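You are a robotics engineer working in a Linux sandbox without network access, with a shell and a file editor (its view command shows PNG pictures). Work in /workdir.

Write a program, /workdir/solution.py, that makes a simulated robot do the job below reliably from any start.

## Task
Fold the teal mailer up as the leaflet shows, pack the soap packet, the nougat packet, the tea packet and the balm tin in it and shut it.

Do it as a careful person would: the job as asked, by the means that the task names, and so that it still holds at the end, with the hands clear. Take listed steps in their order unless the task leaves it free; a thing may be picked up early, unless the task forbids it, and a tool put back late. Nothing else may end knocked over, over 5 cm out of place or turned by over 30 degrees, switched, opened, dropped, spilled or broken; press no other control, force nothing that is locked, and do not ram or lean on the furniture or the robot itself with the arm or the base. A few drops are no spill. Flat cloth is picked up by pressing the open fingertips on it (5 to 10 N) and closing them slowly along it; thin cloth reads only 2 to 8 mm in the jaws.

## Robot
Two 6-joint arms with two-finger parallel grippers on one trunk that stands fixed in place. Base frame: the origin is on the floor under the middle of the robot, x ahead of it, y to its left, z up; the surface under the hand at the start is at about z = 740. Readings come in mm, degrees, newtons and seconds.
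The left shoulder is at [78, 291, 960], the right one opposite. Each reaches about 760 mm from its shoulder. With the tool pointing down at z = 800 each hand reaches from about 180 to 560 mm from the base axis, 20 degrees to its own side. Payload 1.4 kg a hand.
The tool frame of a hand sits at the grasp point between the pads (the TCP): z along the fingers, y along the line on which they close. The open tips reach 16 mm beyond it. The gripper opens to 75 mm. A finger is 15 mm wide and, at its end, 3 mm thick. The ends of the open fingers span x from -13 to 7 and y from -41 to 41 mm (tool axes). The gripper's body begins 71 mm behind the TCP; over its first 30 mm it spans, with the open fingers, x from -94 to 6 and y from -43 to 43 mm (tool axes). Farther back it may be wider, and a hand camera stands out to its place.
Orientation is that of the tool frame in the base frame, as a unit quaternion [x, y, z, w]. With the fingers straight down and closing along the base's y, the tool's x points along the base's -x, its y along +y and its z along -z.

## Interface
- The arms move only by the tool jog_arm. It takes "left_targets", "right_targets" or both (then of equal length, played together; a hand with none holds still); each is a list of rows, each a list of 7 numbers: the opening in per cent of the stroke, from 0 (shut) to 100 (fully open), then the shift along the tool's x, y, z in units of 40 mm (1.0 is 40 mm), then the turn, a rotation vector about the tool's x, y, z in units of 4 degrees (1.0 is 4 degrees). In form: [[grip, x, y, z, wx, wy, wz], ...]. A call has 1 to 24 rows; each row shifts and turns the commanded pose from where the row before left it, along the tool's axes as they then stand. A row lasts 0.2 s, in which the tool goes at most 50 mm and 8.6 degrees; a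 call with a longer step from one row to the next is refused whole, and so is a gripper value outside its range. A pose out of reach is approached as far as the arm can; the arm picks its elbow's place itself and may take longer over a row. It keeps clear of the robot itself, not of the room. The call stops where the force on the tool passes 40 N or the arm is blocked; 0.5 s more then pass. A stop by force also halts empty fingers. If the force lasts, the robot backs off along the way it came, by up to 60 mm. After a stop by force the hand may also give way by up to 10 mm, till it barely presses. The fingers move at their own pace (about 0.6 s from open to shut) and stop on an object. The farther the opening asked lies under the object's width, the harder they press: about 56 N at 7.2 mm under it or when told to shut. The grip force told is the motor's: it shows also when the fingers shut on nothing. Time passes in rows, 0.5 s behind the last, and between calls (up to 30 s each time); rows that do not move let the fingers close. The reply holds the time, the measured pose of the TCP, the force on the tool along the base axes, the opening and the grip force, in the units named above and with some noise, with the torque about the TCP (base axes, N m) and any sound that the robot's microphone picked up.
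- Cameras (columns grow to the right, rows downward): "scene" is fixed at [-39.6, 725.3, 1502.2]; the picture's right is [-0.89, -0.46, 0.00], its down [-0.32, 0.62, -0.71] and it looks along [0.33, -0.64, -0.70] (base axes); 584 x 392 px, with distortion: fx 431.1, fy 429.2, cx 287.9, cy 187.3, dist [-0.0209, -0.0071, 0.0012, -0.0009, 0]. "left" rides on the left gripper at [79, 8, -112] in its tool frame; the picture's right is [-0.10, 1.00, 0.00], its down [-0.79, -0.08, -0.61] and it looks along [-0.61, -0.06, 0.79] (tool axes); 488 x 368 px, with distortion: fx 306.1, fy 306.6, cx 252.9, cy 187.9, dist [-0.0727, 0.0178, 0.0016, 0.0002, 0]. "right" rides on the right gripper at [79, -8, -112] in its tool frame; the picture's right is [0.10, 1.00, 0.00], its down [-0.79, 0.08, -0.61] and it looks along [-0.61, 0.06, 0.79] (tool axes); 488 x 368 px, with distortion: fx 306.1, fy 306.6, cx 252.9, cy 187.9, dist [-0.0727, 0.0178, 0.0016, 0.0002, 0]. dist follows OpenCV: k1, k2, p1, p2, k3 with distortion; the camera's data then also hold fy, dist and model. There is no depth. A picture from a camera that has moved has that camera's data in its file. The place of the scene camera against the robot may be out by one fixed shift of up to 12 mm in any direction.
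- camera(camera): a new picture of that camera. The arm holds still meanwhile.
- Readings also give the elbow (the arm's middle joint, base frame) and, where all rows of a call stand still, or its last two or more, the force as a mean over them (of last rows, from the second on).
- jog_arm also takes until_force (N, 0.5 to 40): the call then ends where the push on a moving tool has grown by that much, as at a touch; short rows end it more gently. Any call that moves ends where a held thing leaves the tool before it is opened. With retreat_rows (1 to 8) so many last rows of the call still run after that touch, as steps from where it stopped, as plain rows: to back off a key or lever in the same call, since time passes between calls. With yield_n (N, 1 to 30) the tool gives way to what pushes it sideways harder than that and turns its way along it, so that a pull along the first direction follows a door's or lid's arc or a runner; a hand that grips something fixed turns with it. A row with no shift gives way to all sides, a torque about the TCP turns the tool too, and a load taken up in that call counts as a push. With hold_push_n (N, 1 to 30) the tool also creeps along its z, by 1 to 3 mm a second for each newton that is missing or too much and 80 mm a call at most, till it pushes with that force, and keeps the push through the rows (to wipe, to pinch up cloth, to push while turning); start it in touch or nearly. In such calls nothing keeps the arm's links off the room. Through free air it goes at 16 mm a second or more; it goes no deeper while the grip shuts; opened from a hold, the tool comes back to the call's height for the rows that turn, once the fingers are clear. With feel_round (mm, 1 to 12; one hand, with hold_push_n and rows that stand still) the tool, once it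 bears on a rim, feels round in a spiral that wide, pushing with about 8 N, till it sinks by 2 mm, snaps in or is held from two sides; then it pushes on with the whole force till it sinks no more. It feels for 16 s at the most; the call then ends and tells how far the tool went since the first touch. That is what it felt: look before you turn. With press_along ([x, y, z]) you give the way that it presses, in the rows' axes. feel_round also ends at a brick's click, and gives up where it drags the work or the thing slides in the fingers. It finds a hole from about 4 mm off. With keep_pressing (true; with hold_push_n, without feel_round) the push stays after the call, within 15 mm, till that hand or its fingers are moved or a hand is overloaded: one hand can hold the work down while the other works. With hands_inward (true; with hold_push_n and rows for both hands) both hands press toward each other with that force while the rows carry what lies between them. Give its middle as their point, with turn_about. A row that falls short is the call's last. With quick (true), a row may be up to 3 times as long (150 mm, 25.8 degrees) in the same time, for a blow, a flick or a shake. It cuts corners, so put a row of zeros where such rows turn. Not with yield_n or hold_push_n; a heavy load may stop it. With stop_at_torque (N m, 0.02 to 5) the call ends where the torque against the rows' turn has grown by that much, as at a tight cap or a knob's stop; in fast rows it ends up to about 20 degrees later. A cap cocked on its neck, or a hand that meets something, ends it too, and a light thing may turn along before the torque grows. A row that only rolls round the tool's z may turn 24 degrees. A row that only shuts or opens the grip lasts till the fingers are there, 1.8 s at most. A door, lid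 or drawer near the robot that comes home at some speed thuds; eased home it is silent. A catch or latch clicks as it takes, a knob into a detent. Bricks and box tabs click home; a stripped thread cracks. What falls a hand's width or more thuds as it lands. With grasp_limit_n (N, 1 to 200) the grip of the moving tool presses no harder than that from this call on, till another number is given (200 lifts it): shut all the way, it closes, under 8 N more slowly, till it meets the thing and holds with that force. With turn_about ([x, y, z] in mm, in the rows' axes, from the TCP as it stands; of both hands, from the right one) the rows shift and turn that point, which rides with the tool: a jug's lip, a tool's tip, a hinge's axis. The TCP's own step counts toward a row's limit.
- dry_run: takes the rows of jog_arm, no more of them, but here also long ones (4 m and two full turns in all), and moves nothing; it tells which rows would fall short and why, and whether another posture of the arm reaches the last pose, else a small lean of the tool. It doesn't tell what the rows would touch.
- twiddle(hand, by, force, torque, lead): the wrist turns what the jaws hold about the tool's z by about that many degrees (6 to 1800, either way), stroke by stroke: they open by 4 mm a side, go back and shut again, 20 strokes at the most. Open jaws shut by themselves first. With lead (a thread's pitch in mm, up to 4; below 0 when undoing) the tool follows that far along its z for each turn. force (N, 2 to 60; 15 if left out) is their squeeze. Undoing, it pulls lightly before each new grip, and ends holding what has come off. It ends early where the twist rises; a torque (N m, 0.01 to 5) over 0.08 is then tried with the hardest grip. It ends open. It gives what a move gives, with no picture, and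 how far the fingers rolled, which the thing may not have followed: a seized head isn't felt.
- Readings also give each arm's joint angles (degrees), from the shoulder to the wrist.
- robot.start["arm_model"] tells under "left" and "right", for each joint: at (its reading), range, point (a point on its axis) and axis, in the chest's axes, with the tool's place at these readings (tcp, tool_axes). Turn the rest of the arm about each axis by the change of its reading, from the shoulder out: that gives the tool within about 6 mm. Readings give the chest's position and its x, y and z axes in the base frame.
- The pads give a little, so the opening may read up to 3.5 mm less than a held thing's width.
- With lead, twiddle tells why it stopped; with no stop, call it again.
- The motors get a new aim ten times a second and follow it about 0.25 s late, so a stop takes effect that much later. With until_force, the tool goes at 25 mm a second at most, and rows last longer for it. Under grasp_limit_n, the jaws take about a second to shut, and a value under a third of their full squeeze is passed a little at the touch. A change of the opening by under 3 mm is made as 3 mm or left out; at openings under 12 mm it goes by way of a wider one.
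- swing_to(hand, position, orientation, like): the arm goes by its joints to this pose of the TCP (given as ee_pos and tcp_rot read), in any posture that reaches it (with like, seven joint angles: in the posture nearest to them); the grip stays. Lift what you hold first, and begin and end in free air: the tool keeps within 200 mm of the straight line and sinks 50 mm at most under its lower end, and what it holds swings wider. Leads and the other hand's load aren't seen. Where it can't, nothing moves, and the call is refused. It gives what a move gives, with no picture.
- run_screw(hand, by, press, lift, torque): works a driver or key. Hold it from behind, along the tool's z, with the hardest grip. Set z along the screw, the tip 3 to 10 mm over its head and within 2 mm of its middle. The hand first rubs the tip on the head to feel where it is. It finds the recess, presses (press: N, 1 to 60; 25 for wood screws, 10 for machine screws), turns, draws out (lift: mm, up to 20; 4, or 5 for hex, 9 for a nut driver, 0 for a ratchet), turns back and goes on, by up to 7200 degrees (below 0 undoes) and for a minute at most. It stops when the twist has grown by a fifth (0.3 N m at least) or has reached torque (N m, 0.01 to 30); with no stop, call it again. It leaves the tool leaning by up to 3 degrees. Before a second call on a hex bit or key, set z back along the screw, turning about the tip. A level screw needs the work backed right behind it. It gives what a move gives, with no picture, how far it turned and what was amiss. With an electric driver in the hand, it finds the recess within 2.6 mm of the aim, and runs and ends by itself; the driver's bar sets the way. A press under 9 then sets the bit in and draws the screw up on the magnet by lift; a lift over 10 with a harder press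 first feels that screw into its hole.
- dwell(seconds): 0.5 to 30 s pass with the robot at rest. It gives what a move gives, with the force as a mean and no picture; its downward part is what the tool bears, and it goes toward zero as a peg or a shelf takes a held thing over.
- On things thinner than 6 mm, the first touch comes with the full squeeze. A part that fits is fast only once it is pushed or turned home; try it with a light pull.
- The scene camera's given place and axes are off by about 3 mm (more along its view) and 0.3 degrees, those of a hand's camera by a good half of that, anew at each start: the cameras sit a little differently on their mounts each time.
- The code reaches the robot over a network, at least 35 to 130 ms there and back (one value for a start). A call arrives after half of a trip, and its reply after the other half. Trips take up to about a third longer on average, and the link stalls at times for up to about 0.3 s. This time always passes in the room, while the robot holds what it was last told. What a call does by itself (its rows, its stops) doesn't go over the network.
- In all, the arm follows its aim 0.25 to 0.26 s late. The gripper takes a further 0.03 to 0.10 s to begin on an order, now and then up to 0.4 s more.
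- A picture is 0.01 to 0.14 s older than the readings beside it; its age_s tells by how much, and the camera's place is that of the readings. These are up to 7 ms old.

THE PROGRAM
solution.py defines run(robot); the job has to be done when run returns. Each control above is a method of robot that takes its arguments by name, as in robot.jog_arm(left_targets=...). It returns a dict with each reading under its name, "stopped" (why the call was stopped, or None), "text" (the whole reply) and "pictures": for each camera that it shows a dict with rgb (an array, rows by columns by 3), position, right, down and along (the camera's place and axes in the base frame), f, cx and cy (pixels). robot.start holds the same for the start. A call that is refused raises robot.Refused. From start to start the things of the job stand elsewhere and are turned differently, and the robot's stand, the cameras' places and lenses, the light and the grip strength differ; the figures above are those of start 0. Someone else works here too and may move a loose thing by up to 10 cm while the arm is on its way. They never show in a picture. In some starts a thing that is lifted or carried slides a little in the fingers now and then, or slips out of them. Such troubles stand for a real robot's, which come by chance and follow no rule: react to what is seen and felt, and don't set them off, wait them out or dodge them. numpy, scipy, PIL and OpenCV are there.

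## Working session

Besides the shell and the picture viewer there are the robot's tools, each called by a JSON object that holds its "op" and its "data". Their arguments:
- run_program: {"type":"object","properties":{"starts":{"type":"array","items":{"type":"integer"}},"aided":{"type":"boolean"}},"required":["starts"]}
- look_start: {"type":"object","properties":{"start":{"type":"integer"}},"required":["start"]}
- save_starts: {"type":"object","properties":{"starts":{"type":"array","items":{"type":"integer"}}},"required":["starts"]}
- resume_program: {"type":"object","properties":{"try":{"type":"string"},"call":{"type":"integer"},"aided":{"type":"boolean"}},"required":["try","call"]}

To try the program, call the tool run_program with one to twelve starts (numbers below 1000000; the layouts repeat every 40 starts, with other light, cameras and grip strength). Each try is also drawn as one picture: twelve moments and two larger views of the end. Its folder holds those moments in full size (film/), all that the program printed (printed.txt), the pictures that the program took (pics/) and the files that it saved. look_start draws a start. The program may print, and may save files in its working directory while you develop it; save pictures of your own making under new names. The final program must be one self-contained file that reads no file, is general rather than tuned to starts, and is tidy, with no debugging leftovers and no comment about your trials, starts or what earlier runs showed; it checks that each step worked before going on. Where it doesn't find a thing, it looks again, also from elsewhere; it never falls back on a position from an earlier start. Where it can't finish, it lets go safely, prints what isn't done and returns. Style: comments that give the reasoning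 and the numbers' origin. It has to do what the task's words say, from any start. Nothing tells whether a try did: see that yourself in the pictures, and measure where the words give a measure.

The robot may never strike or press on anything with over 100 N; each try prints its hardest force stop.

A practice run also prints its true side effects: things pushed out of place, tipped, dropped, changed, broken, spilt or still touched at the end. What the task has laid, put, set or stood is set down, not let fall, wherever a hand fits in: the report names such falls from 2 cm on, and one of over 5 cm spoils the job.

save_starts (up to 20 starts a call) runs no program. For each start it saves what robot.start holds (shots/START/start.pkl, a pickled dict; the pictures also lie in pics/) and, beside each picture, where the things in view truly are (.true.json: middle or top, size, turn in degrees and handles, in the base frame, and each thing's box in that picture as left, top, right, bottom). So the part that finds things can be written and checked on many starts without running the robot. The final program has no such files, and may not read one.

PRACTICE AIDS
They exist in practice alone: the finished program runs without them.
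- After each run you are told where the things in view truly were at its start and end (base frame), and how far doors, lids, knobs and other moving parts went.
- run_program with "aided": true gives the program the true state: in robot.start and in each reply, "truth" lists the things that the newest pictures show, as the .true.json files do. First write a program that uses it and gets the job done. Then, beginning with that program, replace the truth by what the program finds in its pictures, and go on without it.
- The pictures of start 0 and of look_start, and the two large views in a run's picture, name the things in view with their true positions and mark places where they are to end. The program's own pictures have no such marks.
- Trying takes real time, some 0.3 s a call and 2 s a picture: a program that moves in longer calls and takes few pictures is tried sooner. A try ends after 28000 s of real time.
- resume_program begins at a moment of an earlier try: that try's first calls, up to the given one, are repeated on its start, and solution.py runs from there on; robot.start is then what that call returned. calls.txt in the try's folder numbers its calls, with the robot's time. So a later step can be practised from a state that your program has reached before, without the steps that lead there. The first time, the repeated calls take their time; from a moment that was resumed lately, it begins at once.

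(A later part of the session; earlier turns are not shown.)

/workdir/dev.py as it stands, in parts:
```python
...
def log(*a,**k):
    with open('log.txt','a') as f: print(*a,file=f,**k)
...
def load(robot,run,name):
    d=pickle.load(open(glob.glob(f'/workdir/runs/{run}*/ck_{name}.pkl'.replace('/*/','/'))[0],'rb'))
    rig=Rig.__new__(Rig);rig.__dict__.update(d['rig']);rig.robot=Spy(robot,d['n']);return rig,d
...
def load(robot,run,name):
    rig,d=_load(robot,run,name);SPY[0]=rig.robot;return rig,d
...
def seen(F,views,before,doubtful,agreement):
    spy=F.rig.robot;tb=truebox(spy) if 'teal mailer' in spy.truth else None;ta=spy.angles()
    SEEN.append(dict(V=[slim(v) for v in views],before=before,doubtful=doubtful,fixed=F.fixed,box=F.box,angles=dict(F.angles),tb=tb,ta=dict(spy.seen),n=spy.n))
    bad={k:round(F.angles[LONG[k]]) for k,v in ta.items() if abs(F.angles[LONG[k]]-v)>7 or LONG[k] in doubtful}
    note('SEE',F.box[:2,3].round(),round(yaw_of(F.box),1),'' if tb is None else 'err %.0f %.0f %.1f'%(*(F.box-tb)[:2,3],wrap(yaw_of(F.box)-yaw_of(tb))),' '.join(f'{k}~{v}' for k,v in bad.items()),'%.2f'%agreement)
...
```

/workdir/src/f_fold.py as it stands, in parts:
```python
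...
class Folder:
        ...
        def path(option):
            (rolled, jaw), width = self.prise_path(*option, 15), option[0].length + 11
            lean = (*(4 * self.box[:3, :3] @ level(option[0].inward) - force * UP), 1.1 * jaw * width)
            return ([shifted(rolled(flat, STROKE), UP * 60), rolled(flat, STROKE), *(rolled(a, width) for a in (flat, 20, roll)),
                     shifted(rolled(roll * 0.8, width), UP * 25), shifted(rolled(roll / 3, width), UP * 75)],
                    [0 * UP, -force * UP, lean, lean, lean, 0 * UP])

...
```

```bash
cd /workdir; cat > HI.py <<'E'
"""history of given short names after a checkpoint: HI.py ck names maxchars runs"""
import sys,re
ck,names,mx=sys.argv[1],sys.argv[2].split(','),int(sys.argv[3])
for r in sys.argv[4:]:
    out=[];on=False;st={}
    for l in open(f'runs/{r}/log.txt'):
        m=[(a,b) for a,b in re.findall(r'\b(\w+)=(-?\d+)',l.split('|')[-1]) if a in names] if '|' in l else []
        st.update(m)
        if f'== ck {ck} ' in l or l.startswith('resumed'): on=True;out.append('['+' '.join(a+b for a,b in st.items())+']')
        w=l.split()[0] if l.split() else ''
        if on and m: out.append((w[:4] if w[:1]!='[' else 'mv')+':'+','.join(a+b for a,b in m))
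    print(r,' '.join(out)[:mx])
E
python HI.py 9 ro,rfe,rbe,F,B 260 115_start48 115_start56 115_start49 115_start53 115_start54 105_start3 105_start5 105_start17 113_start41 113_start44
cat > t30.py <<'E'
import pickle,glob,numpy as np,sys
sys.path.insert(0,'/workdir')
import dev
from dev import *
import re
for d in sorted(glob.glob('/workdir/runs/11[345]_*')+glob.glob('/workdir/runs/105_*')):
    try: S=pickle.load(open(d+'/seen.pkl','rb'))
    except Exception as e: continue
    m=re.search(r'== ck 9 at call (\d+)',open(d+'/log.txt').read())
    if not m: continue
    n=int(m[1]);i=max(k for k,s in enumerate(S) if s['n']<=n)
    print(d[-11:],' | '.join('F%.0f%+.1f B%.0f%+.1f o%.0f%+.0f'%(s['ta']['F'],s['angles']['front']-s['ta']['F'],s['ta']['B'],s['angles']['back']-s['ta']['B'],s['ta']['ro'],s['angles']['right outer']-s['ta']['ro']) for s in S[i:i+3]))
E
python t30.py
```

```text
115_start48 [F74 B74 rfe80 rbe72 ro37] drag:F89,rfe84 grip:B72 upri:B84 pin:F84,rfe80,ro29 squa:F86,B82 squa:F90,B87,ro20 clam:ro18 SEE:ro26 drag:F89,B82 upri:B86 put:B84 pin:F84 squa:F89,B86,ro20 SEE:ro24 drag:B82 upri:B86 put:B84 pin:F84 squa:B85 squa:F89,B87,rbe70,ro16
115_start56 [F76 B71 rfe79 rbe75 ro38] drag:F89,rfe83 grip:B70 upri:F89,B85 put:B80 pin:F83,rfe79,ro29 squa:F85,B81 clam:rfe81,rbe78,ro46 turn:rfe90,rbe90,ro90 off:rfe81,ro54 mv:ro52 down:rfe93,rbe93,ro91 pinc:rfe90,rbe90 off:ro89 seat:rfe83,rbe85,ro59 SEE:rfe80,ro52 drag
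115_start49 [F76 B72 rfe77 rbe74 ro38] drag:F89,rfe82 grip:B69 upri:B84 put:B80 pin:F82,rfe77,ro31 squa:F83 squa:F87,B83,rfe80 clam:rfe83,rbe77,ro40 turn:rbe75,ro34 off:rfe81,ro32 down:rfe90,rbe90,ro90 seat:B87 ears:B88
115_start53 [F74 B74 rbe73 rfe77 ro37] drag:F89,rfe83 grip:B72 upri:B84 clam:ro35 turn:rfe85,ro41 off:rfe83,ro32 down:B79,rfe90,rbe89,ro89 pinc:B80 mv:B81 slid:B82 off:rfe86,rbe82,ro55 seat:rbe83,ro53 SEE:rfe80,rbe81,ro51 drag:B81,rfe85 grip:B83 upri:B84 mv:ro48 down:B80,
115_start54 [F77 B71 rfe78 rbe74 ro36] drag:F89,rfe82 SEE:rfe78,ro30 drag:rfe80 SEE:rfe78,ro28 drag:rfe81 SEE:rfe78 drag:F88 grip:B66 upri:B85 put:B80 clam:rfe81,ro33 turn:ro38 off:ro35 down:F86,rfe89,rbe89,ro89 off:rfe85,rbe82,ro59 seat:ro54 SEE:rfe82,ro51 drag:F88,B78,r
105_start3 [F76 B72 rfe79 rbe75 ro38] rail:B74 squa:F88,B90,rbe84 clam:rfe82,ro32 mv:ro30 down:rfe89,rbe90,ro89 ears:ro90 spre:B88 insi:B89 fron:F90
105_start5 [F77 B72 rfe80 rbe75 ro39] squa:F89,B87,rbe79,ro29 clam:rfe82,rbe81,ro35 turn:rfe84,rbe83,ro41 off:ro35 down:rfe90,rbe90,ro90 seat:F90,B90 spre:B87 insi:B89
105_start17 [F75 B73 rfe79 rbe74 ro39] rail:F80 squa:F92,B86,rfe88,rbe78,ro31 clam:ro33 turn:rbe80,ro39 off:ro32 mv:rbe78 down:rfe90,rbe89,ro89 off:ro82 seat:rbe87,ro49 SEE:rfe81,rbe80 pin:F83,B83 squa:F92,rfe88 down:rfe90,rbe92,ro90 pinc:rbe90 off:rbe88,ro84 seat:ro80 SE
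113_start41 [F76 B73 rbe75 rfe80 ro38] rail:F78 squa:F90,B89,rfe82,rbe81,ro27 ease:F88,B86,rfe80,rbe77 clam:rbe79,ro33 turn:rfe83,rbe82,ro42 off:rfe81,ro34 mv:rbe79 down:rfe90,rbe90,ro90 ears:B88 agai:F87 slid:F89 insi:B89 mv:B90 off:B89 mv:B91 grip:B90 fron:F90 off:B89 p
113_start44 [F75 B71 rfe80 rbe73 ro37] rail:F77,B69 squa:F90,B87 ease:F88,B85 clam:rbe78,ro35 turn:ro37 mv:ro34 down:rfe89,rbe90,ro89 seat:B87 ears:B88 insi:F89,B89 off:B91 off:B89 off:B90 off:B89
113_start41 F76+2.9 B73+3.4 o38+0 | F88+2.3 B86+3.5 o90+1 | F88+2.3 B88+2.2 o90+1
113_start43 F69+4.6 B72-0.7 o35+4 | F82+8.3 B88+2.4 o89+2 | F88+2.4 B87+2.8 o90+1
113_start44 F75+3.3 B71-2.9 o37-3 | F88+2.5 B85-2.6 o89+2 | F88+2.5 B88-4.9 o89+2
113_start49 F76+4.6 B71-3.9 o39-1 | F80-37.5 B64+1.5 o53+36 | F78-28.5 B64+1.5 o52+38
113_start50 F75+3.1 B71-5.8 o37+0 | F89+1.4 B85-2.2 o89+2 | F88+2.2 B88-4.9 o90+1
113_start51 F77+3.4 B72-3.2 o40-1 | F85+5.0 B87-2.7 o90+1 | F88+2.1 B87-3.4 o90+1
113_start52 F76+5.1 B71+2.1 o37+3 | F86+4.0 B85+4.9 o90+1 | F88+2.2 B88+2.2 o90+1
113_start53 F76+4.1 B72-1.2 o38+2 | F76+13.9 B51-44.6 o19+31 | F76+13.9 B54-47.9 o27+25
113_start57 F77+5.1 B70-2.6 o38+1 | F89+1.4 B83+0.7 o90+1 | F89+1.4 B87-3.1 o90+1
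114_start45 F79+3.6 B70+0.9 o40+0 | F86+1.4 B80+0.3 o51-2 | F90-1.9 B79+1.0 o48-4
114_start47 F79+5.1 B74-0.2 o38+0 | F88-0.9 B74+0.5 o38-6 | F88+1.6 B74+0.5 o32-2
114_start48 F74+4.1 B73+0.1 o37+1 | F90-8.8 B60+0.8 o35+3 | F92-9.4 B67+16.2 o83-19
114_start49 F79+3.5 B70-0.0 o38-0 | F89+1.2 B82+8.5 o90+1 | F89+1.1 B88+2.4 o90+1
114_start52 F76+5.1 B71-4.4 o38+0 | F90+1.0 B83+0.7 o90+2 | F89+1.9 B88-3.8 o90+2
114_start53 F77+4.0 B73+0.2 o37+1 | F89-2.0 B72+1.3 o37+1 | F88+0.5 B72+1.3 o31+1
114_start54 F78+5.4 B69-6.7 o38+0 | F90-2.3 B82-3.5 o54+17 | F92-6.4 B79+2.7 o56+14
114_start55 F77+4.2 B72+1.0 o38-1 | F89+0.7 B72+1.0 o38-1 | F87+1.5 B71+0.5 o33+3
114_start56 F76+3.6 B69+3.4 o38-5 | F86-3.7 B84-1.6 o85-18 | F91+2.1 B80+10.1 o89+2
114_start57 F76+2.9 B72-1.8 o38-1 | F89-0.3 B72-1.8 o38-7 | F88-0.7 B71-1.1 o32-1
114_start58 F76+3.3 B73+2.5 o39-1 | F88-1.7 B73+2.5 o39-10 | F88-2.0 B72+3.1 o36-7
114_start59 F76+3.6 B71-2.6 o38+0 | F92-3.6 B78-3.1 o55+19 | F87+2.7 B79-0.9 o52-2
115_start48 F74+2.5 B74+0.5 o37+1 | F90-3.2 B87-1.8 o18+2 | F89-1.1 B86-1.3 o20+0
115_start49 F76+3.3 B72+1.1 o38-0 | F87+2.0 B83+7.0 o90+1 | F87+2.1 B88+1.8 o90-1
115_start53 F74+4.4 B74-1.0 o37+1 | F89-5.2 B82+1.6 o53-3 | F89-5.0 B80+3.5 o52-4
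115_start54 F77+5.4 B71+0.9 o36+2 | F89-1.6 B71+0.9 o36-4 | F89+0.8 B71+0.9 o30-4
115_start55 F77+4.7 B72+0.7 o38-0 | F89-1.2 B72+0.7 o38-6 | F89+0.0 B71+1.4 o31+1
115_start56 F76+4.4 B71+1.7 o38+0 | F85-1.6 B81-1.9 o59-9 | F88-2.0 B82-2.7 o53-3
115_start59 F76+3.7 B71-1.8 o38+2 | F89-0.2 B70-1.1 o38+1 | F88-1.9 B82-3.0 o52-2
```

```bash
cd /workdir; for d in runs/09[4-9]_* runs/10[0-6]_* runs/113_*; do echo -n "${d#runs/} "; grep -m2 -E '^(rails|square)' $d/log.txt | sed -E 's/\] \[[^]]*\]/]/; s/#[0-9]+ //; s/\b(l|r)[a-z]+=-?[0-9]+ ?//g; s/ +/ /g' | tr '\n' ' '; echo; done | grep rails | cut -c1-130; cat src/h_lid.py | sed -n 1,50p; grep -n "def persist" -A32 src/i_things.py
```

```text
094_start1 rails [-88.4 2.3 55.5] | F=82  square [-90.8 0.8 48.5] | F=86 B=87  
094_start3 rails [-88.6 -5.7 56.2] | B=73  square [-90.8 -6.1 48.6] | F=89 B=87  
094_start5 rails [-88.3 -4.6 53.1] |  square [-92.2 -3.8 45.6] | F=88 B=83  
095_start1 rails [-89.2 -1. 55.5] |  square [-92.1 0.1 48.3] | F=89 B=85  
096_start1 rails [-89. 1.9 55.8] | F=81  square [-91.4 0.6 48.5] | F=86 B=86  
097_start0 rails [-92.2 -0.6 53.3] | F=77  square [-95.2 -0.6 45.3] | F=89 B=84  
097_start11 rails [-89.4 -2.9 55.2] |  square [-91.2 -2.8 47.6] | F=88 B=84  
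097_start12 rails [-87.5 -1.1 58.1] | F=80  square [-90.2 -2.1 50.2] | F=90 B=84  
097_start13 rails [-88.7 -2. 57. ] | F=80  square [-91.9 -1.3 49.2] | F=86 B=83  
097_start14 rails [-91.8 1.2 55.2] | F=78  square [-94.3 0.6 47.9] | F=85 B=88  
097_start2 rails [-90.5 -1.2 53.3] | F=75  square [-95.7 -0.7 44.6] | F=88 B=83  
097_start4 rails [-91.2 -2. 55.1] |  square [-95. 0. 47.8] | F=81 B=82  
097_start6 rails [-90.2 -0.5 56.5] |  square [-92.3 -0.7 48.9] | F=89 B=83  
097_start8 rails [-93.3 -3. 54.9] |  square [-97. -1.4 47.5] | F=83 B=82  
097_start9 rails [-89.5 -1.7 57. ] | F=80  square [-92.8 -0.4 49.6] | F=86 B=82  
102_start4 rails [-91.7 -2.2 55. ] |  square [-95.4 0.1 48.6] | F=79 B=83 y=8 
103_start4 rails [-91.9 -2.6 54.7] | F=77  square [-96. -0.4 47.4] | F=81 B=83  
104_start4 rails [-93.6 -2.9 52.4] | F=77  square [-98.3 -1.9 43.9] | F=90 B=86  
105_start10 rails [-87.3 -2.6 54. ] |  square [-89.5 -3.5 46. ] | F=92 B=87  
105_start15 rails [-91.1 -3.3 54.2] |  square [-93.6 -3.5 46.2] | F=91 B=88  
105_start16 rails [-90.6 2.3 53.7] | F=83 B=68  square [-93.4 -0.4 46. ] | F=86 B=87  
105_start17 rails [-91.1 -0.4 51.6] | F=80  square [-94.4 -0.8 43.7] | F=92 B=86  
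105_start18 rails [-94. -3.6 50.8] | F=75  square [-99. -3.6 41.1] | F=91 B=86  
105_start19 rails [-92.9 -1.4 52.2] |  square [-97.3 -0.6 43.6] | F=90 B=86  
105_start3 rails [-89.6 -7.7 52.6] | B=74  square [-91.9 -7.4 45.1] | F=88 B=90  
105_start5 rails [-89.1 -6.1 49.7] |  square [-93.5 -4.5 41.1] | F=89 B=87  
105_start7 rails [-90.6 -5.6 54.3] |  square [-93.8 -5.1 46.5] | F=89 B=88  
113_start41 rails [-88.4 1.2 55. ] | F=78  square [-91.1 -0.4 45. ] | F=90 B=89  
113_start43 rails [-86.5 -5.2 54.2] | B=73  square [-88.1 -7.2 44. ] | F=84 B=90  
113_start44 rails [-89.2 -0.5 50.4] | F=77 B=69  square [-90.7 -4.1 39.7] | F=90 B=87  
113_start49 rails [-89.4 8.8 52.4] | F=86 B=64  square [-112.7 24.1 1.3] | F=84 B=56 x=452 
113_start50 rails [-90.3 -1.4 52. ] | F=77  square [-91.5 -5.6 42.2] | F=91 B=87  
113_start51 rails [-86.3 -3.3 50.7] |  square [-88.5 -5.8 40. ] | F=88 B=90  
113_start52 rails [-87.4 -2.4 53.7] | F=77  square [-90.7 -4.2 42.3] | F=88 B=88  
113_start53 rails [-86.7 1.7 53.6] | F=81 B=67  square [-82.9 36. 45.5] | F=84 B=46  
113_start57 rails [-86.3 -1.5 52.8] | F=79  square [-88.5 -4. 41.5] | F=91 B=86  
class Closer(Builder):
    """The steps on the lid, once the tray stands."""

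    @staticmethod
    def lid_pose(lid, tuck=0.0, panel="tuck"):
        return panel_poses({"back": 89.0, "lid": lid, "tuck": tuck})[panel]

    def take_front(self, hand, goal):
        """Grip the front wall, where neither the packed things nor the lid are in the way,
        draw it upright, and slide the mailer to `goal`."""
        rig, rot = self.rig, hand_down(180, 40, 180)
        self.stand_by(hand, rot, 36)
        grasp = self.own(hand, (42, -58 - 45 * cosd(self.angles["front"]), 39), rot)
        rig.move(hand, shifted(grasp, self.way(hand, (30, 0, 55))), pace=30)
        rig.move(hand, grasp, pace=10)
        rig.grip(hand, 0)
        if not 1 < rig.gap(hand) < 8:
            raise Trouble("the jaws missed the front wall")
        self.box = goal
        grasp = self.own(hand, (42, -57, 40), rot)
        rig.move(hand, grasp, pace=5, spin=2)
        rig.settle(hand, grasp, most=15)
        note('dragged', self.tip(hand))

    def hold_front(self, hand, force=12.0):
        self.take_front(hand, self.box)
        self.rig.play({hand: [self.rig.aim[hand]] * 4}, pushes={hand: [-force * share * UP for share in (0.3, 0.7, 1)]})
        note('front', self.rig.gap(hand), self.tip(hand))

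    def let_go(self, hand):
        rig = self.rig
        rig.play({hand: [rig.aim[hand]] * 2})
        rig.grip(hand, 36)
        rig.move(hand, *(shifted(rig.aim[hand], self.way(hand, by)) for by in ((25, 0, 50), (170, -20, 110))), pace=25)

    def bend(self, hand, panel, point, rot, stages, lid=0.0, hold=0.5):
        """Take a flap of the lid by its faces and turn it about its crease through (lid, flap) angles.
        A push would only lean the lid over; a grip that turns puts next to no force on it."""
        rig, back = self.rig, pose((0, 0, -65))

        def place(lean, angle):
            return panel_poses({"back": 89.0, "lid": lid + lean, panel: angle})[panel]

        upright = place(-lid, 0)
        grasp = inv(upright) @ inv(self.box) @ self.own(hand, apply(upright, (*point, CARD / 2)), rot)
        first, peak, rest = ([self.box @ place(*key) @ grasp for key in np.linspace(a, b, 12)]
                             for a, b in zip(stages[:1] + stages, stages))
        rig.travel({hand: first[0] @ back}, {hand: 70})
        rig.move(hand, first[0], pace=12)
        rig.grip(hand, 0)
254:    def persist(self, complaint, step, done, look=lambda: None, tries=5):
255-        """Repeat a step until a check shows that it has worked."""
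256-        for _ in range(tries):
257-            try:
258-                if done():
259-                    return
260-                step()
261-            except Trouble as trouble:
262-                note('TROUBLE', trouble)
263-                self.withdraw()
264-            look()
265-        if not done():
266-            raise Trouble(complaint)
267-
268-    def put_back(self, hand, source):
269-        """Set a thing that is still in the jaws down where it was picked up."""
270-        rig = self.rig
271-        if rig.gap(hand) > 20 and rig.reading[hand + "_grasp_force"] > 2:
272-            if apart(rig.aim[hand], self.box)[0] < 170:
273-                rig.move(hand, shifted(rig.aim[hand], UP * (source[2, 3] + 85 - rig.aim[hand][2, 3])), pace=15)
274-            rig.travel({hand: shifted(source, UP * 40)})
275-            rig.move(hand, source, pace=8)
276-
277-    def withdraw(self):
278-        """Let go and get both hands up and out of the way."""
279-        rig = self.rig
280-        if rig.carrying:
281-            with suppress(Trouble):
282-                self.put_back(*self.source)
283-        rig.carrying = False
284-        for hand in HANDS:
285-            if rig.reading[hand + "_grasp_force"] > 2:
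286-                rig.play({hand: [rig.aim[hand]] * 4}, {hand: min(rig.gap(hand) + 20, STROKE)}, grasp_limit_n=200)grep: runs/106_start42/log.txt: No such file or directory
grep: runs/106_start46/log.txt: No such file or directory
```

```bash
cd /workdir; diff bak/src_105/f_fold.py src/f_fold.py; cut -c1-200 runs/115_start45/log.txt | head -24; cat src/i_things.py
```

```text
38a39
>         self.misses = 0         # tries at the present fold that didn't hold
172c173
<         rig.robot.dwell(seconds=8)
---
>         rig.robot.dwell(seconds=17)
MODE ['H']
blank [464. 108.] -126 0.89 | #0 x=451 y=113 yaw=-127
calibrated [6, 6] 0.73 [436.7 119.8] -126.0 | #39 
== ck 1 at call 39 t=59
spot soap packet [348. 436.] | #61 
spot nougat packet [364. 328.] | #61 
spot tea packet [ 420. -188.] | #61 
spot balm tin [ 548. -320.] | #61 
  see soap packet [342. 437.] err [-21.4  10. ] 0  0.97 | #64 
  see nougat packet [357. 326.] err [-18.4  10. ] 1  0.94 | #68 
aside nougat packet 0 0 15 0 to [450. 470.] | #69 
  see nougat packet [356. 324.] err [-18.6   8. ] 1  0.95 | #72 
  grip 30 29.2 6.8 [-0.9  0.9 -1.3] | #76 
  see nougat packet [450. 471.] err [-21.   10.4] 1  0.95 | #86 
  see balm tin [ 563. -315.] err [-5.4  6.4] 0  0.98 | #90 
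aside balm tin 0 0 15 0 to [ 375. -470.] | #91 
  see balm tin [ 560. -314.] err [-7.6  7.4] 0  0.96 | #94 
  grip 45 44.1 10.6 [-1.1 -0.5 -3.6] | #100 
  see balm tin [ 377. -470.] err [-3.4  5.6] 0  0.96 | #111 
  see tea packet [ 424. -180.] err [-9.4  7. ] 1  0.98 | #115 
aside tea packet 180 0 15 0 to [ 495. -470.] | #116 
  see tea packet [ 424. -182.] err [-9.   5.4] 1  0.99 | #119 
  grip 44 0.0 0.1 [-0.6 -0.4  0.4] | #124 
TROUBLE the jaws missed the tea packet | #124 
# ------------------------------------------------------- handling the things

# Poses from which each hand sees the middle of the table and its own side.
SURVEY = [(340, 300, 1040, -120, 12), (400, 300, 1000, -40, 25), (340, 420, 1040, 80, 12), (340, 300, 1000, 120, 12)]
# Where each thing goes (box frame, long side along x): x, y when lowered, y when let go, the thing's
# tilt, and the hand's heading and pitch. Either tilt or pitch keeps the wrist's motor, which sticks
# out by 90 mm, off the standing lid. The front row leaves 17 mm for the tuck.
SLOTS = {"nougat packet": (36, 27, 35, 28, 0, 18), "soap packet": (-36, 22, 30, 0, 90, 46),
         "balm tin": (-40, -17, -15, 0, 90, 28), "tea packet": (36, -12, -10, 0, 90, 28)}
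ASIDE = 440.0       # the hands sweep the table to 370 mm on either side of the mailer
SQUEEZE = 7.0       # newtons: ten times what the light packets need, and too little to dent them


def grasp_pose(heading, pitch, roll=0.0, opening=0.0):
    """The tool's pose in a thing's frame, with the pads' ends at its middle and no tip on the table."""
    rot = rz(heading) @ rx(roll) @ hand_down(0, pitch, 0)
    return pose(UP * (13 + opening / 2 * abs(sind(roll))) - rot @ (0, 0, TIP - 7), rot)


def approach(target):
    """The poses on the way to a grasp. From the first, back along the fingers, the camera sees the whole thing."""
    return [shifted(target @ pose((0, 0, -50)), UP * 35), shifted(target, UP * 40), target]


class Packer(Closer):
    """Finds the things, clears them off the work place and packs them."""

    def __init__(self, rig):
        super().__init__(rig)
        self.things = things_to_pack()
        self.table = None
        self.source = None      # the hand that last picked a thing up, and its pose then

    def look_round(self):
        """Pictures of the whole table from above, the middle and both sides."""
        rig, views = self.rig, []
        sides = {h: rig.arms[h].side for h in HANDS}
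        for x, y, z, heading, lean in SURVEY:
            rig.travel({h: pose((x, y * s, z), hand_down(heading * s, lean)) for h, s in sides.items()},
                       {h: STROKE for h in HANDS})
            views += [rig.look(h) for h in HANDS]
        self.park(*HANDS)
        return views

    def spot_things(self, views, things, glare=0.0):
        for thing in things:
            spot = thing.spot(self.table, views, self.table.about, glare)
            thing.place = None if spot is None else pose(spot)
            note('spot', thing.name, None if spot is None else spot[:2])

    def is_free(self, hand, poses):
        """Whether the hand can take these poses, clear of the leaflet and with its camera ahead of the plate."""
        return (all(self.table.to_leaflet[cell_of(apply(p, HULL))].min() > 12 for p in poses)
                and all(apply(p, CAMERA)[0] > PLATE[0] + 30 for p in poses)
                and self.rig.ease(hand, poses) > 3)

    @staticmethod
    def hand_for(thing):
        return LEFT if thing.place[1, 3] > 0 else RIGHT

    def refind(self, thing, hand):
        """Update a thing's pose from the hand's present view of where it was last seen."""
        view = self.rig.look(hand)
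        ALL.append((thing.name, view))
        near = np.linalg.norm(GROUND - thing.place[:3, 3], axis=-1) < 150
        overlap, place = max((thing.fit(self.table, view, near & self.table.about, glare) for glare in (0, 0.4, 0.6)),
                             key=lambda fit: fit[0])
        note('  see', thing.name, *miss(self, thing, place), round(overlap, 2))
        # A thing in full view overlaps by 0.9 or more.
        if overlap > 0.7:
            thing.place = place
        return overlap > 0.7

    def sight(self, thing):
        """Take a close look at a thing, after a new search of the table if it isn't where it was."""
        rig = self.rig
        for attempt in range(3):
            if attempt or thing.place is None:
                self.spot_things(self.look_round(), [thing], 0.4 * (attempt > 1))
            if thing.place is None:
                continue
            hand, target = self.hand_for(thing), thing.place[:3, 3]
            out = bearing(target - rig.arms[hand].points[0])
            # Along this line in the tool's frame a thing shows midway between the fingers and the picture's edge.
            poses = (pose(target, hand_down(out + aside, lean, out)) @ pose((0.31 * back, 0, -140 - back))
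                     for back, lean, aside in product((0, 60, 120), (0, 20, 40, -20, -35), (0, 60, -60, 100, -100)))
            above = next((p for p in poses if self.is_free(hand, [p])), None)
            if above is not None:
                rig.travel({hand: above}, {hand: STROKE})
                if self.refind(thing, hand):
                    return
        raise Trouble(f"the {thing.name} isn't to be seen")

    def can_grasp(self, hand, place, grasp):
        """Whether a grasp can be had, even if a closer look shows the thing 8 mm farther off."""
        poses, out = approach(place @ grasp), level(bearing(place[:3, 3] - self.rig.arms[hand].points[0]))
        return self.is_free(hand, poses) and self.rig.ease(hand, [shifted(p, 8 * out) for p in poses]) > 1

    def pick(self, thing, hand, grasp, width, opening):
        """Look once more from right above, since things may be moved, then grip and lift."""
        rig = self.rig
        thing.failed_grips += 1
        for _ in range(3):
            before = thing.place
            rig.travel({hand: approach(before @ grasp)[0]}, {hand: STROKE})
            if not self.refind(thing, hand):
                raise Trouble(f"the {thing.name} has gone")
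            thing.place = thing.turned_like(before)
            distance, angle = apart(before, thing.place)
            if distance < 15 and angle < 15:
                break
        target = thing.place @ grasp
        rig.move(hand, shifted(target, UP * 40), shifted(target, UP * 26), pace=20, opening=opening)
        rig.settle(hand, shifted(target, UP * 26), most=15)
        rig.move(hand, shifted(rig.aim[hand], UP * -26), pace=8)
        rig.settle(hand, target, most=10)
        rig.play({hand: [rig.aim[hand]] * 8}, {hand: 0}, grasp_limit_n=SQUEEZE)
        held = inv(thing.place) @ rig.where(hand)
        note('  grip', width, rig.gap(hand), rig.reading[hand + '_grasp_force'], (held[:3, 3] - grasp[:3, 3]))
        if not -6 < rig.gap(hand) - width < 14:
            raise Trouble(f"the jaws missed the {thing.name}")
        rig.carrying, self.source = True, (hand, rig.aim[hand])
        self.lift(hand, shifted(rig.aim[hand], UP * 40), width=width)
        thing.failed_grips = 0
        # Across the jaws the thing has been drawn to their middle.
        return held @ pose((0, (inv(held) @ (0, 0, 13, 1))[1], 0))

    def lift(self, hand, *waypoints, width, pace=15.0):
        if not self.rig.move(hand, *waypoints, pace=pace) or self.rig.gap(hand) < width - 6:
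            raise Trouble("a thing slipped from the jaws")

    def release(self, hand, opening):
        rig = self.rig
        rig.carrying = False
        back, above, here = approach(rig.aim[hand])
        rig.play({hand: [here] * 4}, {hand: min(opening, STROKE)})
        rig.move(hand, above, pace=10)
        rig.move(hand, back, pace=25, grasp_limit_n=200)

    def packing_grasp(self, thing, hand, place):
        """The grasp that its slot calls for, and the thing's pose for which it is in reach, if any."""
        heading, pitch = SLOTS[thing.name][4:]
        grasp = grasp_pose(heading or 90 - 90 * self.rig.arms[hand].side, pitch)
        out = bearing(place[:3, 3] - self.rig.arms[hand].points[0])
        places = [place @ pose(rot=rz(a)) for a in range(0, 360, 20 if thing.round else 180)]
        places.sort(key=lambda p: abs(wrap(yaw_of(p @ grasp) + 180 - out)))
        return grasp, next((p for p in places if self.can_grasp(hand, p, grasp)), None)

    def depot(self, thing, hand):
        """A free place beside the work, where the thing lies ready for its packing grasp."""
        side, (heading, pitch) = self.rig.arms[hand].side, SLOTS[thing.name][4:]
        others = [t.place[:3, 3] for t in self.things if t is not thing and t.place is not None]
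        spots = np.array([(x, y * side, TABLE) for x in range(240, 600, 15) for y in range(380, 560, 15)])
        spots = spots[self.table.to_edge[cell_of(spots)] > 55]
        spots = [s for s in spots if all(np.linalg.norm(s - o) > 105 for o in others)]
        for spot in sorted(spots, key=lambda s: abs(s[0] - 380) + 4 * abs(abs(s[1]) - 470) + 400 * (abs(s[1]) < ASIDE)):
            out = bearing(spot - self.rig.arms[hand].points[0])
            place = pose(spot, rz(out - heading))
            if all(self.can_grasp(hand, place, grasp_pose(heading + off, pitch)) for off in (-20, 20)):
                return place
        raise Trouble(f"there is no room for the {thing.name}")

    def clearing_grasps(self, thing, hand, depot):
        """The ways to grip a thing and lay it on its depot, the plainest first."""
        others = [t for t in self.things if t is not thing and t.place is not None]
        # Out at the rim of the reach the hand has to lean, or to come in askew and let the jaws turn the thing.
        headings = range(0, 360, 30) if thing.round else range(0, 360, 90 if thing.size[0] < 62 else 180)
        twists = [(0, roll) for roll in (0, 10, -10)] + [(skew, 0) for skew in (15, -15, 30, -30) if not thing.round]
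        options = product(headings, (15, 30, 42, 0, -20, 50), twists)
        for heading, pitch, (skew, roll) in sorted(options, key=lambda o: (
                12 * (o[0] % 180 == 90 and not thing.round) + 0.3 * abs(o[1] - 15) + abs(o[2][0]) + 2 * abs(o[2][1]))):
            width = thing.size[0 if heading % 180 else 1]
            spanned = (width + 15 * abs(sind(skew))) / cosd(skew)
            opening = min(STROKE, spanned + 30)
            grasp = grasp_pose(heading + skew, pitch, roll, opening)
            tips = apply(thing.place @ grasp, [(0, s * (opening / 2 + 5), TIP) for s in (-1, 1)])
            if (spanned > STROKE - 10 or any(t.distance(tips).min() < 8 for t in others)
                    or not self.can_grasp(hand, thing.place, grasp)):
                continue
            goals = [depot @ pose(rot=rz(a - skew)) for a in range(0, 360, 30 if thing.round else 180)]
            goals.sort(key=lambda g: abs(wrap(yaw_of(g @ grasp) - yaw_of(thing.place @ grasp))))
            goal = next((g for g in goals if self.can_grasp(hand, g, grasp)), None)
            if goal is not None and self.rig.allows(hand, approach(thing.place @ grasp) + [thing.place @ grasp]):
                note('aside', thing.name, heading, skew, pitch, roll, 'to', depot[:2, 3])
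                yield grasp, width, opening, goal

    def slide_paths(self, thing, hand):
        """Paths for a fingertip on a thing's top, toward the ring round the shoulder that is easiest to reach."""
        start, shoulder = thing.place[:3, 3] + UP * thing.size[2], self.rig.arms[hand].points[0]
        out = bearing(start - shoulder)
        wish = out + 180 if np.linalg.norm((start - shoulder)[:2]) > 430 else 0
        for veer, lean, aside in product((0, 25, -25, 50, -50), (0, 15, 30, 42, -15, -30), (0, 35, -35, 70, -70, 105, -105)):
            rot, way = hand_down(out + aside, lean, out), level(wish + veer)
            points = [start + way * d for d in range(0, 82, 8)]
            poses = [pose(p - rot @ (0, 0, TIP), rot) for p in points]
            checked = [shifted(poses[0], UP * 60), poses[0], poses[-1], shifted(poses[-1], UP * 60)]
            if (all(t is thing or t.place is None or t.distance(np.array(points)).min() > 30 for t in self.things)
                    and self.rig.ease(hand, checked) > 6 and self.is_free(hand, checked[2:])
                    and self.rig.allows(hand, checked)):
                note('slide', thing.name, wish + veer, lean, aside)
                yield poses, way

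    def slide_clear(self, thing, hand):
        """Draw a thing that the jaws can't get round to a better place, with a light touch on its top."""
        rig = self.rig
        poses, way = next(self.slide_paths(thing, hand), (None, None))
        if poses is None:
            raise Trouble(f"the {thing.name} is out of reach")
        rig.travel({hand: shifted(poses[0], UP * 60)}, {hand: 0})
        rig.move(hand, shifted(poses[0], UP * 10), pace=20)
        rig.settle(hand, shifted(poses[0], UP * 10), most=12)
        poses = [shifted(p, rig.aim[hand][:3, 3] - poses[0][:3, 3] - UP * 12) for p in poses]
        rig.play({hand: rig.steps(rig.aim[hand], poses[:1], 3) + poses + poses[-1:]},
                 pushes={hand: [0 * UP] * 4 + [-4 * UP, 1.5 * way - 4 * UP]})
        note('  slid', rig.where(hand)[:3, 3] - poses[-1][:3, 3], rig.force(hand))
        thing.place = shifted(thing.place, way * 75)
        self.rise(hand, 60)

    def set_aside(self, thing):
        """Lay a thing on a depot; after two grips that failed, or if none can be had, slide it instead."""
        rig, hand = self.rig, self.hand_for(thing)
        depot = self.depot(thing, hand)
        if thing.round:
            thing.place = pose(thing.place[:3, 3])
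        choice = next(self.clearing_grasps(thing, hand, depot), None) if thing.failed_grips < 2 else None
        if choice is None:
            thing.failed_grips = 0
            return self.slide_clear(thing, hand)
        grasp, width, opening, goal = choice
        held = self.pick(thing, hand, grasp, width, opening)
        rig.travel({hand: shifted(goal @ held, UP * 40)})
        thing.place = depot
        self.lift(hand, shifted(goal @ held, UP * 12), goal @ held, width=width, pace=8)
        rig.settle(hand, goal @ held, most=10)
        self.release(hand, width + 25)

    def is_aside(self, thing):
        return (abs(thing.place[1, 3]) > ASIDE - 15
                and self.packing_grasp(thing, self.hand_for(thing), thing.place)[1] is not None)

    def clear_table(self):
        views = self.look_round()
        self.table = Table(views, apply(self.box, (0, 55, 0)))
        keep('survey', dict(V=[slim(v) for v in views], B=self.box))
        self.spot_things(views, self.things)
        for thing in sorted(self.things, key=lambda t: 0 if t.place is None else -abs(t.place[1, 3])):
            def cleared():
                self.sight(thing)
                return self.is_aside(thing)

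            self.persist(f"the {thing.name} is still in the way", lambda: self.set_aside(thing), cleared, tries=8)
            self.park(self.hand_for(thing))

    def persist(self, complaint, step, done, look=lambda: None, tries=5):
        """Repeat a step until a check shows that it has worked."""
        for _ in range(tries):
            try:
                if done():
                    return
                step()
            except Trouble as trouble:
                note('TROUBLE', trouble)
                self.withdraw()
            look()
        if not done():
            raise Trouble(complaint)

    def put_back(self, hand, source):
        """Set a thing that is still in the jaws down where it was picked up."""
        rig = self.rig
        if rig.gap(hand) > 20 and rig.reading[hand + "_grasp_force"] > 2:
            if apart(rig.aim[hand], self.box)[0] < 170:
                rig.move(hand, shifted(rig.aim[hand], UP * (source[2, 3] + 85 - rig.aim[hand][2, 3])), pace=15)
            rig.travel({hand: shifted(source, UP * 40)})
            rig.move(hand, source, pace=8)

    def withdraw(self):
        """Let go and get both hands up and out of the way."""
        rig = self.rig
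        if rig.carrying:
            with suppress(Trouble):
                self.put_back(*self.source)
        rig.carrying = False
        for hand in HANDS:
            if rig.reading[hand + "_grasp_force"] > 2:
                rig.play({hand: [rig.aim[hand]] * 4}, {hand: min(rig.gap(hand) + 20, STROKE)}, grasp_limit_n=200)
            for by in (UP * 90, rig.aim[hand][:3, 2] * -90, (40, 0, 80)):
                with suppress(Trouble):
                    if rig.aim[hand][2, 3] > 900 or rig.move(hand, shifted(rig.aim[hand], by), pace=20):
                        break
        for hand in HANDS * 2:
            with suppress(Trouble):
                self.park(hand)

    def pack(self, thing):
        rig = self.rig
        self.sight(thing)
        hand = self.hand_for(thing)
        grasp, place = self.packing_grasp(thing, hand, thing.place)
        if place is None or thing.failed_grips >= 2:
            return self.set_aside(thing)
        thing.place = place
        x, lowered, last, tilt, heading, _ = SLOTS[thing.name]
        width = thing.size[0 if heading else 1]
        self.stow(other(hand))
        held = self.pick(thing, hand, grasp, width, min(STROKE, width + 30))

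        def over(y, z, aside=0):
            return self.box @ pose((x - aside * rig.arms[hand].side, y, CARD + z + width / 2 * sind(tilt)), rx(tilt)) @ held

        # It stays low, where a slip does no harm, until it has to rise over the wall; up there
        # the hand keeps to the front, away from the lid.
        beside, front = 165 + x * rig.arms[hand].side, lowered - 22
        rig.travel({hand: over(front - 15, 40, beside + 15)})
        thing.place = self.box @ pose((x, last, 0))
        self.lift(hand, over(front, 80, beside), over(front, 80), over(lowered, 66), over(lowered, 45), width=width, pace=20)
        rig.settle(hand, over(lowered, 45), most=12)
        self.lift(hand, shifted(rig.aim[hand], UP * -43), width=width, pace=8)
        rig.move(hand, shifted(rig.aim[hand], self.way(hand, (0, last - lowered, 0))), pace=4)
        rig.settle(hand, over(last, 0), most=8)
        note('  laid', (rig.where(hand)[:3, 3] - over(last, 0)[:3, 3]).round(1), rig.gap(hand))
        rig.carrying = False
        rig.play({hand: [rig.aim[hand]] * 4}, {hand: width + 7})
        rig.move(hand, shifted(rig.aim[hand], UP * 30), pace=8)
        rig.move(hand, over(lowered, 66), over(front - 10, 95), over(front - 30, 120, beside), pace=25, grasp_limit_n=200)

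    def look_inside(self):
        """Which things lie in the tray."""
        rig = self.rig
        self.stow(RIGHT)
        rig.travel({LEFT: gaze(apply(self.box, (-50, -50, 200)), apply(self.box, (0, 0, 25)))}, {LEFT: STROKE})
        view = rig.look(LEFT)
        ALL.append(('inside', view))
        floor = np.array([(x, y, 25) for x in (-88, 88) for y in (-52, 52)])
        inside = view.cover([apply(self.box, floor)]) & view.clear > 0
        counts = [int((t.colour(self.table, view, 0.4) & inside).sum()) for t in self.things]
        note('inside', counts)
        # From here a square millimetre of a top fills 0.7 pixels; print covers up to 60 % of it.
        return {t.name for t, count in zip(self.things, counts) if count > 0.16 * t.size[0] * t.size[1]}
```

```bash
cd /workdir; cat src/ea_table.py; ls runs/115_start45 runs/115_start45/pics | head -60 | tr '\n' ' '
```

```text
# ------------------------------------------------- the table and the things

def cell_of(points):
    index = np.round((np.asarray(points, float)[..., :2] - GROUND[0, 0, :2]) / CELL).astype(int)
    return tuple(np.moveaxis(np.clip(index, 0, np.array(GROUND.shape[:2]) - 1), -1, 0))


def largest_part(mask):
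    count, labels, stats, _ = cv2.connectedComponentsWithStats(mask.astype(np.uint8))
    return labels == 1 + np.argmax(stats[1:, cv2.CC_STAT_AREA]) if count > 1 else np.zeros(mask.shape, bool)


def convex(mask):
    filled = np.zeros(mask.shape, np.uint8)
    if mask.any():
        cv2.fillConvexPoly(filled, cv2.convexHull(cv2.findNonZero(mask.astype(np.uint8))), 1)
    return filled > 0


def best_rectangle(votes, middle):
    """The rectangle of the map round `middle` that gathers the most votes."""
    def mask(x):
        corners = np.array([(-x[0], -x[2]), (x[1], -x[2]), (x[1], x[3]), (-x[0], x[3])]) @ rz(x[4])[:2, :2].T + middle[:2]
        cells = np.round((corners - GROUND[0, 0, :2]) / CELL).astype(np.int32)
        return cv2.fillConvexPoly(np.zeros(votes.shape, np.uint8), cells[:, ::-1].copy(), 1) > 0

    x = np.array([80.0, 80, 400, 400, 0])
    for _ in range(4):
        for i, values in enumerate([np.arange(40, 500, 4)] * 2 + [np.arange(300, 900, 6)] * 2 + [np.arange(-12, 12, 0.5)]):
            x[i] = max(values, key=lambda v: votes[mask(np.r_[x[:i], v, x[i + 1:]])].sum())
    return mask(x)


# Tints, measured in the hands' pictures: of the leaflet's paper and of the four things.
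WHITE, OLIVE, YELLOW, RED, PURPLE = np.array([(-0.22, 0.32), (-0.31, -0.2), (-0.04, -0.55), (0.58, 0.12), (0.12, 0.68)])


class Table:
    """Where the table's top is free to work on, and the colour of its wood in each hand's camera."""

    def __init__(self, views, middle):
        beside = (np.linalg.norm(GROUND - middle, axis=-1) < 380) & (GROUND[..., 0] > middle[0] - 80)
        self.chroma = {hand: np.median(np.concatenate(
            [v.sample(v.chroma, v.project(GROUND))[beside & (v.from_above(v.warm) > 0.99)]
             for v in views if v.name == hand]), 0) for hand in HANDS}
        seen = sum(v.from_above(np.ones(v.clear.shape)) for v in views)

        def mostly(test, share):
            return sum(v.from_above(test(v)) for v in views) > np.maximum(0.5, share * seen)

        wood = mostly(lambda v: (np.linalg.norm(self.tint(v), axis=-1) < 0.12) & (v.bright > 40), 0.4)
        paper = mostly(lambda v: (np.linalg.norm(self.tint(v) - WHITE, axis=-1) < 0.15) & (v.bright > 130), 0.3)
        unknown = mostly(lambda v: v.teal, 0) | (seen < 0.5)
        self.top = best_rectangle(np.where(wood, 1.0, np.where(unknown, -0.05, -0.6)), middle)
        paper &= self.top & ~wood & (GROUND[..., 0] > middle[0]) & (np.abs(GROUND[..., 1] - middle[1]) < 450)
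        paper = cv2.morphologyEx(paper.astype(np.uint8), cv2.MORPH_OPEN, np.ones((2, 2)))
        self.leaflet = convex(largest_part(cv2.dilate(paper, np.ones((9, 9)))) & (paper > 0))
        self.to_edge = CELL * cv2.distanceTransform(np.pad(self.top, 1).astype(np.uint8), cv2.DIST_L2, 5)[1:-1, 1:-1]
        self.to_leaflet = CELL * cv2.distanceTransform((~self.leaflet).astype(np.uint8), cv2.DIST_L2, 5)
        # The robot's shadow may hide the near edge, so things are sought a little beyond the top.
        self.about = (cv2.dilate(self.top.astype(np.uint8), np.ones((21, 5))) > 0) & ~self.leaflet
        self.near = GROUND[..., 0][self.top].min()
        self.far = GROUND[..., 0][self.leaflet].min(initial=GROUND[..., 0][self.top].max())

    def tint(self, view):
        """Colours as they differ from the wood's, which takes out a camera's cast."""
        tint = view.chroma - self.chroma[view.name]
        # Overexposed yellow has its red clipped and would pass for olive, which is never so bright.
        tint[(view.bright > 235) & (tint @ unit(OLIVE + YELLOW) > 0.15)] = YELLOW
        return tint


class Thing:
    """One of the things to pack: an upright prism of one colour with print on it."""

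    failed_grips = 0

    def __init__(self, name, size, tint, round_=False):
        self.name, self.size, self.tint, self.round = name, size, tint, round_
        half = np.array(size[:2]) / 2
        angles = np.arange(0, 360, 22.5)
        outline = half * (np.c_[cosd(angles), sind(angles)] if round_ else [(1, 1), (-1, 1), (-1, -1), (1, -1)])
        self.corners = np.array([(x, y, z) for x, y in outline for z in (0, size[2])])
        self.place = None

    def turned_like(self, other):
        """Of the poses that look alike, the one nearest to another."""
        off = wrap(yaw_of(other) - yaw_of(self.place))
        return self.place @ pose(rot=rz(off if self.round else 180 * round(off / 180)))

    def distance(self, points):
        """How far points lie outside it, seen from above."""
        local = np.abs(apply(inv(self.place), points)[..., :2]) - np.array(self.size[:2]) / 2
        return np.linalg.norm(np.maximum(local, 0), axis=-1)

    def colour(self, table, view, glare=0.0):
        """Pixels that are at least half way from the wood's colour to its own,
        also where glare has turned both white by this share."""
        tint, way = table.tint(view), unit(self.tint)
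        tints = np.array([tint, (tint - glare * WHITE) / (1 - glare)])
        along, across = tints @ way, np.abs(tints @ (way[1], -way[0]))
        return ((along > 0.5 * np.linalg.norm(self.tint)) & (across < 0.03 + 0.35 * along)).any(0) & (view.bright > 25)

    def silhouette(self, table, view, near, glare):
        """The hull of its colour about a place; print inside it doesn't matter."""
        ring = [near + 62 * np.array([cosd(a), sind(a), 0]) + UP * z for a in range(0, 360, 30) for z in (0, 25)]
        own = self.colour(table, view, glare) & (view.cover([np.array(ring)]) & view.clear > 0)
        own = cv2.morphologyEx(own.astype(np.uint8), cv2.MORPH_OPEN, np.ones((2, 2)), anchor=(0, 0))
        own = np.roll(own, (1, 1), (0, 1))
        return convex(largest_part(cv2.dilate(own, np.ones((15, 15)))) & (own > 0))

    def spot(self, table, views, within, glare=0.0):
        """The cell of the table's map, among those `within`, where most of its colour is seen."""
        votes = sum(v.from_above(self.colour(table, v, glare), self.size[2] / 2) for v in views).astype(np.float32)
        # Only a patch of about its size counts, not a wide area such as the floor beyond the edge.
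        patches = cv2.GaussianBlur(votes, (0, 0), 4) - 2.5 * cv2.GaussianBlur(votes, (0, 0), 16)
        _, most, _, (column, row) = cv2.minMaxLoc(patches * within)
        return GROUND[row, column] if most > 0.05 else None

    def fit(self, table, view, within, glare):
        """By what share its outline and its colour in a picture overlap at best, and its pose for that."""
        guess = self.spot(table, [view], within, glare)
        if guess is None:
            return 0.0, None
        hull = self.silhouette(table, view, guess, glare) & (view.clear > 0)
        fit = Silhouette([view], [hull * 2.0 - 1], lambda x: [apply(flat_pose(*x), self.corners)])
        steps = (1, 1, 0 if self.round else 1.5)
        starts = [fit.climb((*guess[:2], yaw), steps, (8, 4)) for yaw in ((0,) if self.round else (0, 45, 90, 135))]
        x, _ = fit.climb(max(starts, key=lambda s: s[1])[0], steps, (2, 1, 0.4))
        cover = fit.covers(x)[0] & view.clear > 0
        return (cover & hull).sum() / max((cover | hull).sum(), 400), flat_pose(*x)


def things_to_pack():
    return [Thing("soap packet", (58, 40, 22), OLIVE), Thing("nougat packet", (72, 30, 20), YELLOW),
            Thing("tea packet", (60, 44, 22), RED), Thing("balm tin", (45, 45, 22), PURPLE, round_=True)]
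runs/115_start45: calls.txt ck_1.pkl film film.png log.txt pics printed.txt seen.pkl solution.py survey.pkl views.pkl  runs/115_start45/pics: 000_left.json 000_left.png 000_right.json 000_right.png 000_scene.json 000_scene.png 005_left.json 005_left.png 008_left.json 008_left.png 012_left.json 012_left.png 016_left.json 016_left.png 019_left.json 019_left.png 023_left.json 023_left.png 028_right.json 028_right.png 032_right.json 032_right.png 036_right.json 036_right.png 039_right.json 039_right.png 043_right.json 043_right.png 046_right.json 046_right.png 052_left.json 052_left.png 054_right.json 054_right.png 058_left.json 058_left.png 060_right.json 060_right.png 064_left.json 064_left.png 066_right.json 066_right.png 070_left.json 070_left.png 072_right.json 072_right.png 
```

```bash
cd /workdir; sed -n 115,130p runs/115_start45/calls.txt | cut -c1-170; cat runs/115_start45/printed.txt | head; cat > t31.py <<'E'
import sys;sys.path.insert(0,'/workdir')
import dev
from dev import *
d=pickle.load(open('runs/115_start45/views.pkl','rb'))
V=[v for n,v in d['V'] if n=='tea packet'][:4]
im=np.hstack([cv2.resize(v.rgb,None,fx=.7,fy=.7) for v in V]);cv2.imwrite('tmp.png',im[...,::-1])
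E
python t31.py; grep -h -B3 -A3 'jaws missed the [tsnb]' runs/1[01]*/log.txt runs/09[4-9]*/log.txt | grep -E 'see|grip|missed' | cut -c1-100 | head -70
```

```text
115 176.7 s camera
116 177.0 s dry_run
117 178.6 s jog_arm
118 179.7 s dwell
119 179.8 s camera
120 181.3 s jog_arm
121 182.3 s jog_arm
122 183.4 s jog_arm
123 184.8 s jog_arm
124 191.4 s jog_arm
125 193.0 s jog_arm
126 193.8 s jog_arm
127 196.0 s jog_arm
128 196.8 s jog_arm
129 197.7 s jog_arm
130 200.7 s jog_arm
  see tea packet [ 647. -370.] err [ 7.  21.6] 4 [  88 5622] | #68 
  grip 44 0.0 9.6 [ 2.   1.8 -5. ] | #75 
TROUBLE the jaws missed the tea packet | #75 
  see tea packet [ 666. -293.] err [ 5. 12.] 0 [  88 3500] | #84 
  see tea packet [ 659. -295.] err [-2. 10.] 3 [  87 6862] | #88 
  see soap packet [398. 285.] err [ 4.8 -6. ] -2 [  93 6843] | #91 
  grip 40 0.0 0.0 [-1.2 -0.7 -2. ] | #95 
TROUBLE the jaws missed the soap packet | #95 
  see soap packet [464. 268.] err [ 4.  -5.6] -2 [  88 3073] | #103 
  see soap packet [463. 267.] err [ 3.  -7.4] -2 [  91 6684] | #107 
  see tea packet [ 493. -471.] err [-11.2  -9.6] -2 [  88 5115] | #831 
  see tea packet [ 493. -468.] err [-11.  -7.] -2 [  86 7149] | #835 
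  grip 60 0.0 11.3 [ 1.6 -1.2 -2.5] | #840 
TROUBLE the jaws missed the tea packet | #840 
  see tea packet [ 552. -506.] err [-11.  -8.] -1 [  86 4725] | #863 
  see balm tin [ 494. -393.] err [-12.6 -12. ] 0 [  91 4084] | #92 
  grip 45 0.0 11.3 [-0.9  0.5 -2.6] | #96 
TROUBLE the jaws missed the balm tin | #96 
  see balm tin [ 566. -390.] err [-12.6 -13.6] 0 [  88 2142] | #105 
  see balm tin [ 567. -387.] err [-12.  -10.8] 0 [  87 3974] | #109 
  see nougat packet [261. 160.] err [-3.4 -2.4] 1  0.96 | #137 
  grip 30 0.0 14.0 [ 1.9  0.9 -1.2] | #141 
TROUBLE the jaws missed the nougat packet | #141 
  see nougat packet [281.  89.] err [-3.6 -6. ] 0  0.97 | #150 
  see nougat packet [280.  90.] err [-4.6 -5. ] 0  0.97 | #154 
  see tea packet [ 424. -182.] err [-9.   5.4] 1  0.99 | #119 
  grip 44 0.0 0.1 [-0.6 -0.4  0.4] | #124 
TROUBLE the jaws missed the tea packet | #124 
  see tea packet [ 392. -163.] err [-7.  9.] 22  0.58 | #132 
  see tea packet [ 395. -163.] err [-4.2  9. ] -20  0.66 | #157 
  see soap packet [364. 301.] err [-5. -1.] 0  0.96 | #116 
  grip 40 0.0 30.1 [0.7 0.6 0.7] | #122 
TROUBLE the jaws missed the soap packet | #122 
  see soap packet [419. 334.] err [-4.4 -1. ] 0  0.96 | #131 
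  see soap packet [418. 336.] err [-5.4  0.6] 0  0.96 | #135 
  see balm tin [ 323. -325.] err [-7.4 -4.2] 0  0.96 | #112 
  grip 45 0.0 10.2 [-1.6 -0.1 -2. ] | #116 
TROUBLE the jaws missed the balm tin | #116 
  see balm tin [ 279. -385.] err [-8. -5.] 0  0.95 | #125 
  see balm tin [ 279. -386.] err [-7.6 -6. ] 0  0.98 | #129 
  see nougat packet [290. 199.] err [-2.  2.] 0 [  97 5259] | #95 
  grip 30 0.0 10.2 [-1.4  1.1 -2.2] | #99 
TROUBLE the jaws missed the nougat packet | #99 
  see nougat packet [359. 157.] err [-2.   3.4] 0 [  93 2843] | #108 
  see nougat packet [358. 157.] err [-3.4  2.6] 0 [  95 6211] | #111 
  see tea packet [ 304. -333.] err [ 0.  -1.4] 1 [  96 6751] | #67 
  grip 44 0.0 11.5 [ 1.8  1.  -1.2] | #71 
TROUBLE the jaws missed the tea packet | #71 
  see tea packet [ 395. -362.] err [1. 0.] 0 [  92 3120] | #80 
  see tea packet [ 394. -362.] err [0.  0.4] 1 [  95 7741] | #83 
  see soap packet [184. 450.] err [-19.6  -3. ] 1 [  95 5014] | #69 
  grip 40 0.0 13.5 [ 4.8 -0.   6.5] | #75 
TROUBLE the jaws missed the soap packet | #75 
  see soap packet [161. 457.] err [-18.   2.] 0 [  84 4055] | #85 
  see soap packet [159. 457.] err [-20.4   2. ] 0 [  82 4371] | #96 
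  see balm tin [ 482. -471.] err [-14. -13.] 0 [  91 3095] | #748 
  see balm tin [ 480. -467.] err [-16.  -9.] 0 [  89 5931] | #752 
  grip 45 0.0 0.0 [-0.  -1.4 -0.9] | #759 
TROUBLE the jaws missed the balm tin | #759 
  see balm tin [ 546. -508.] err [-15.6 -13. ] 0 [  88 2172] | #781 
```

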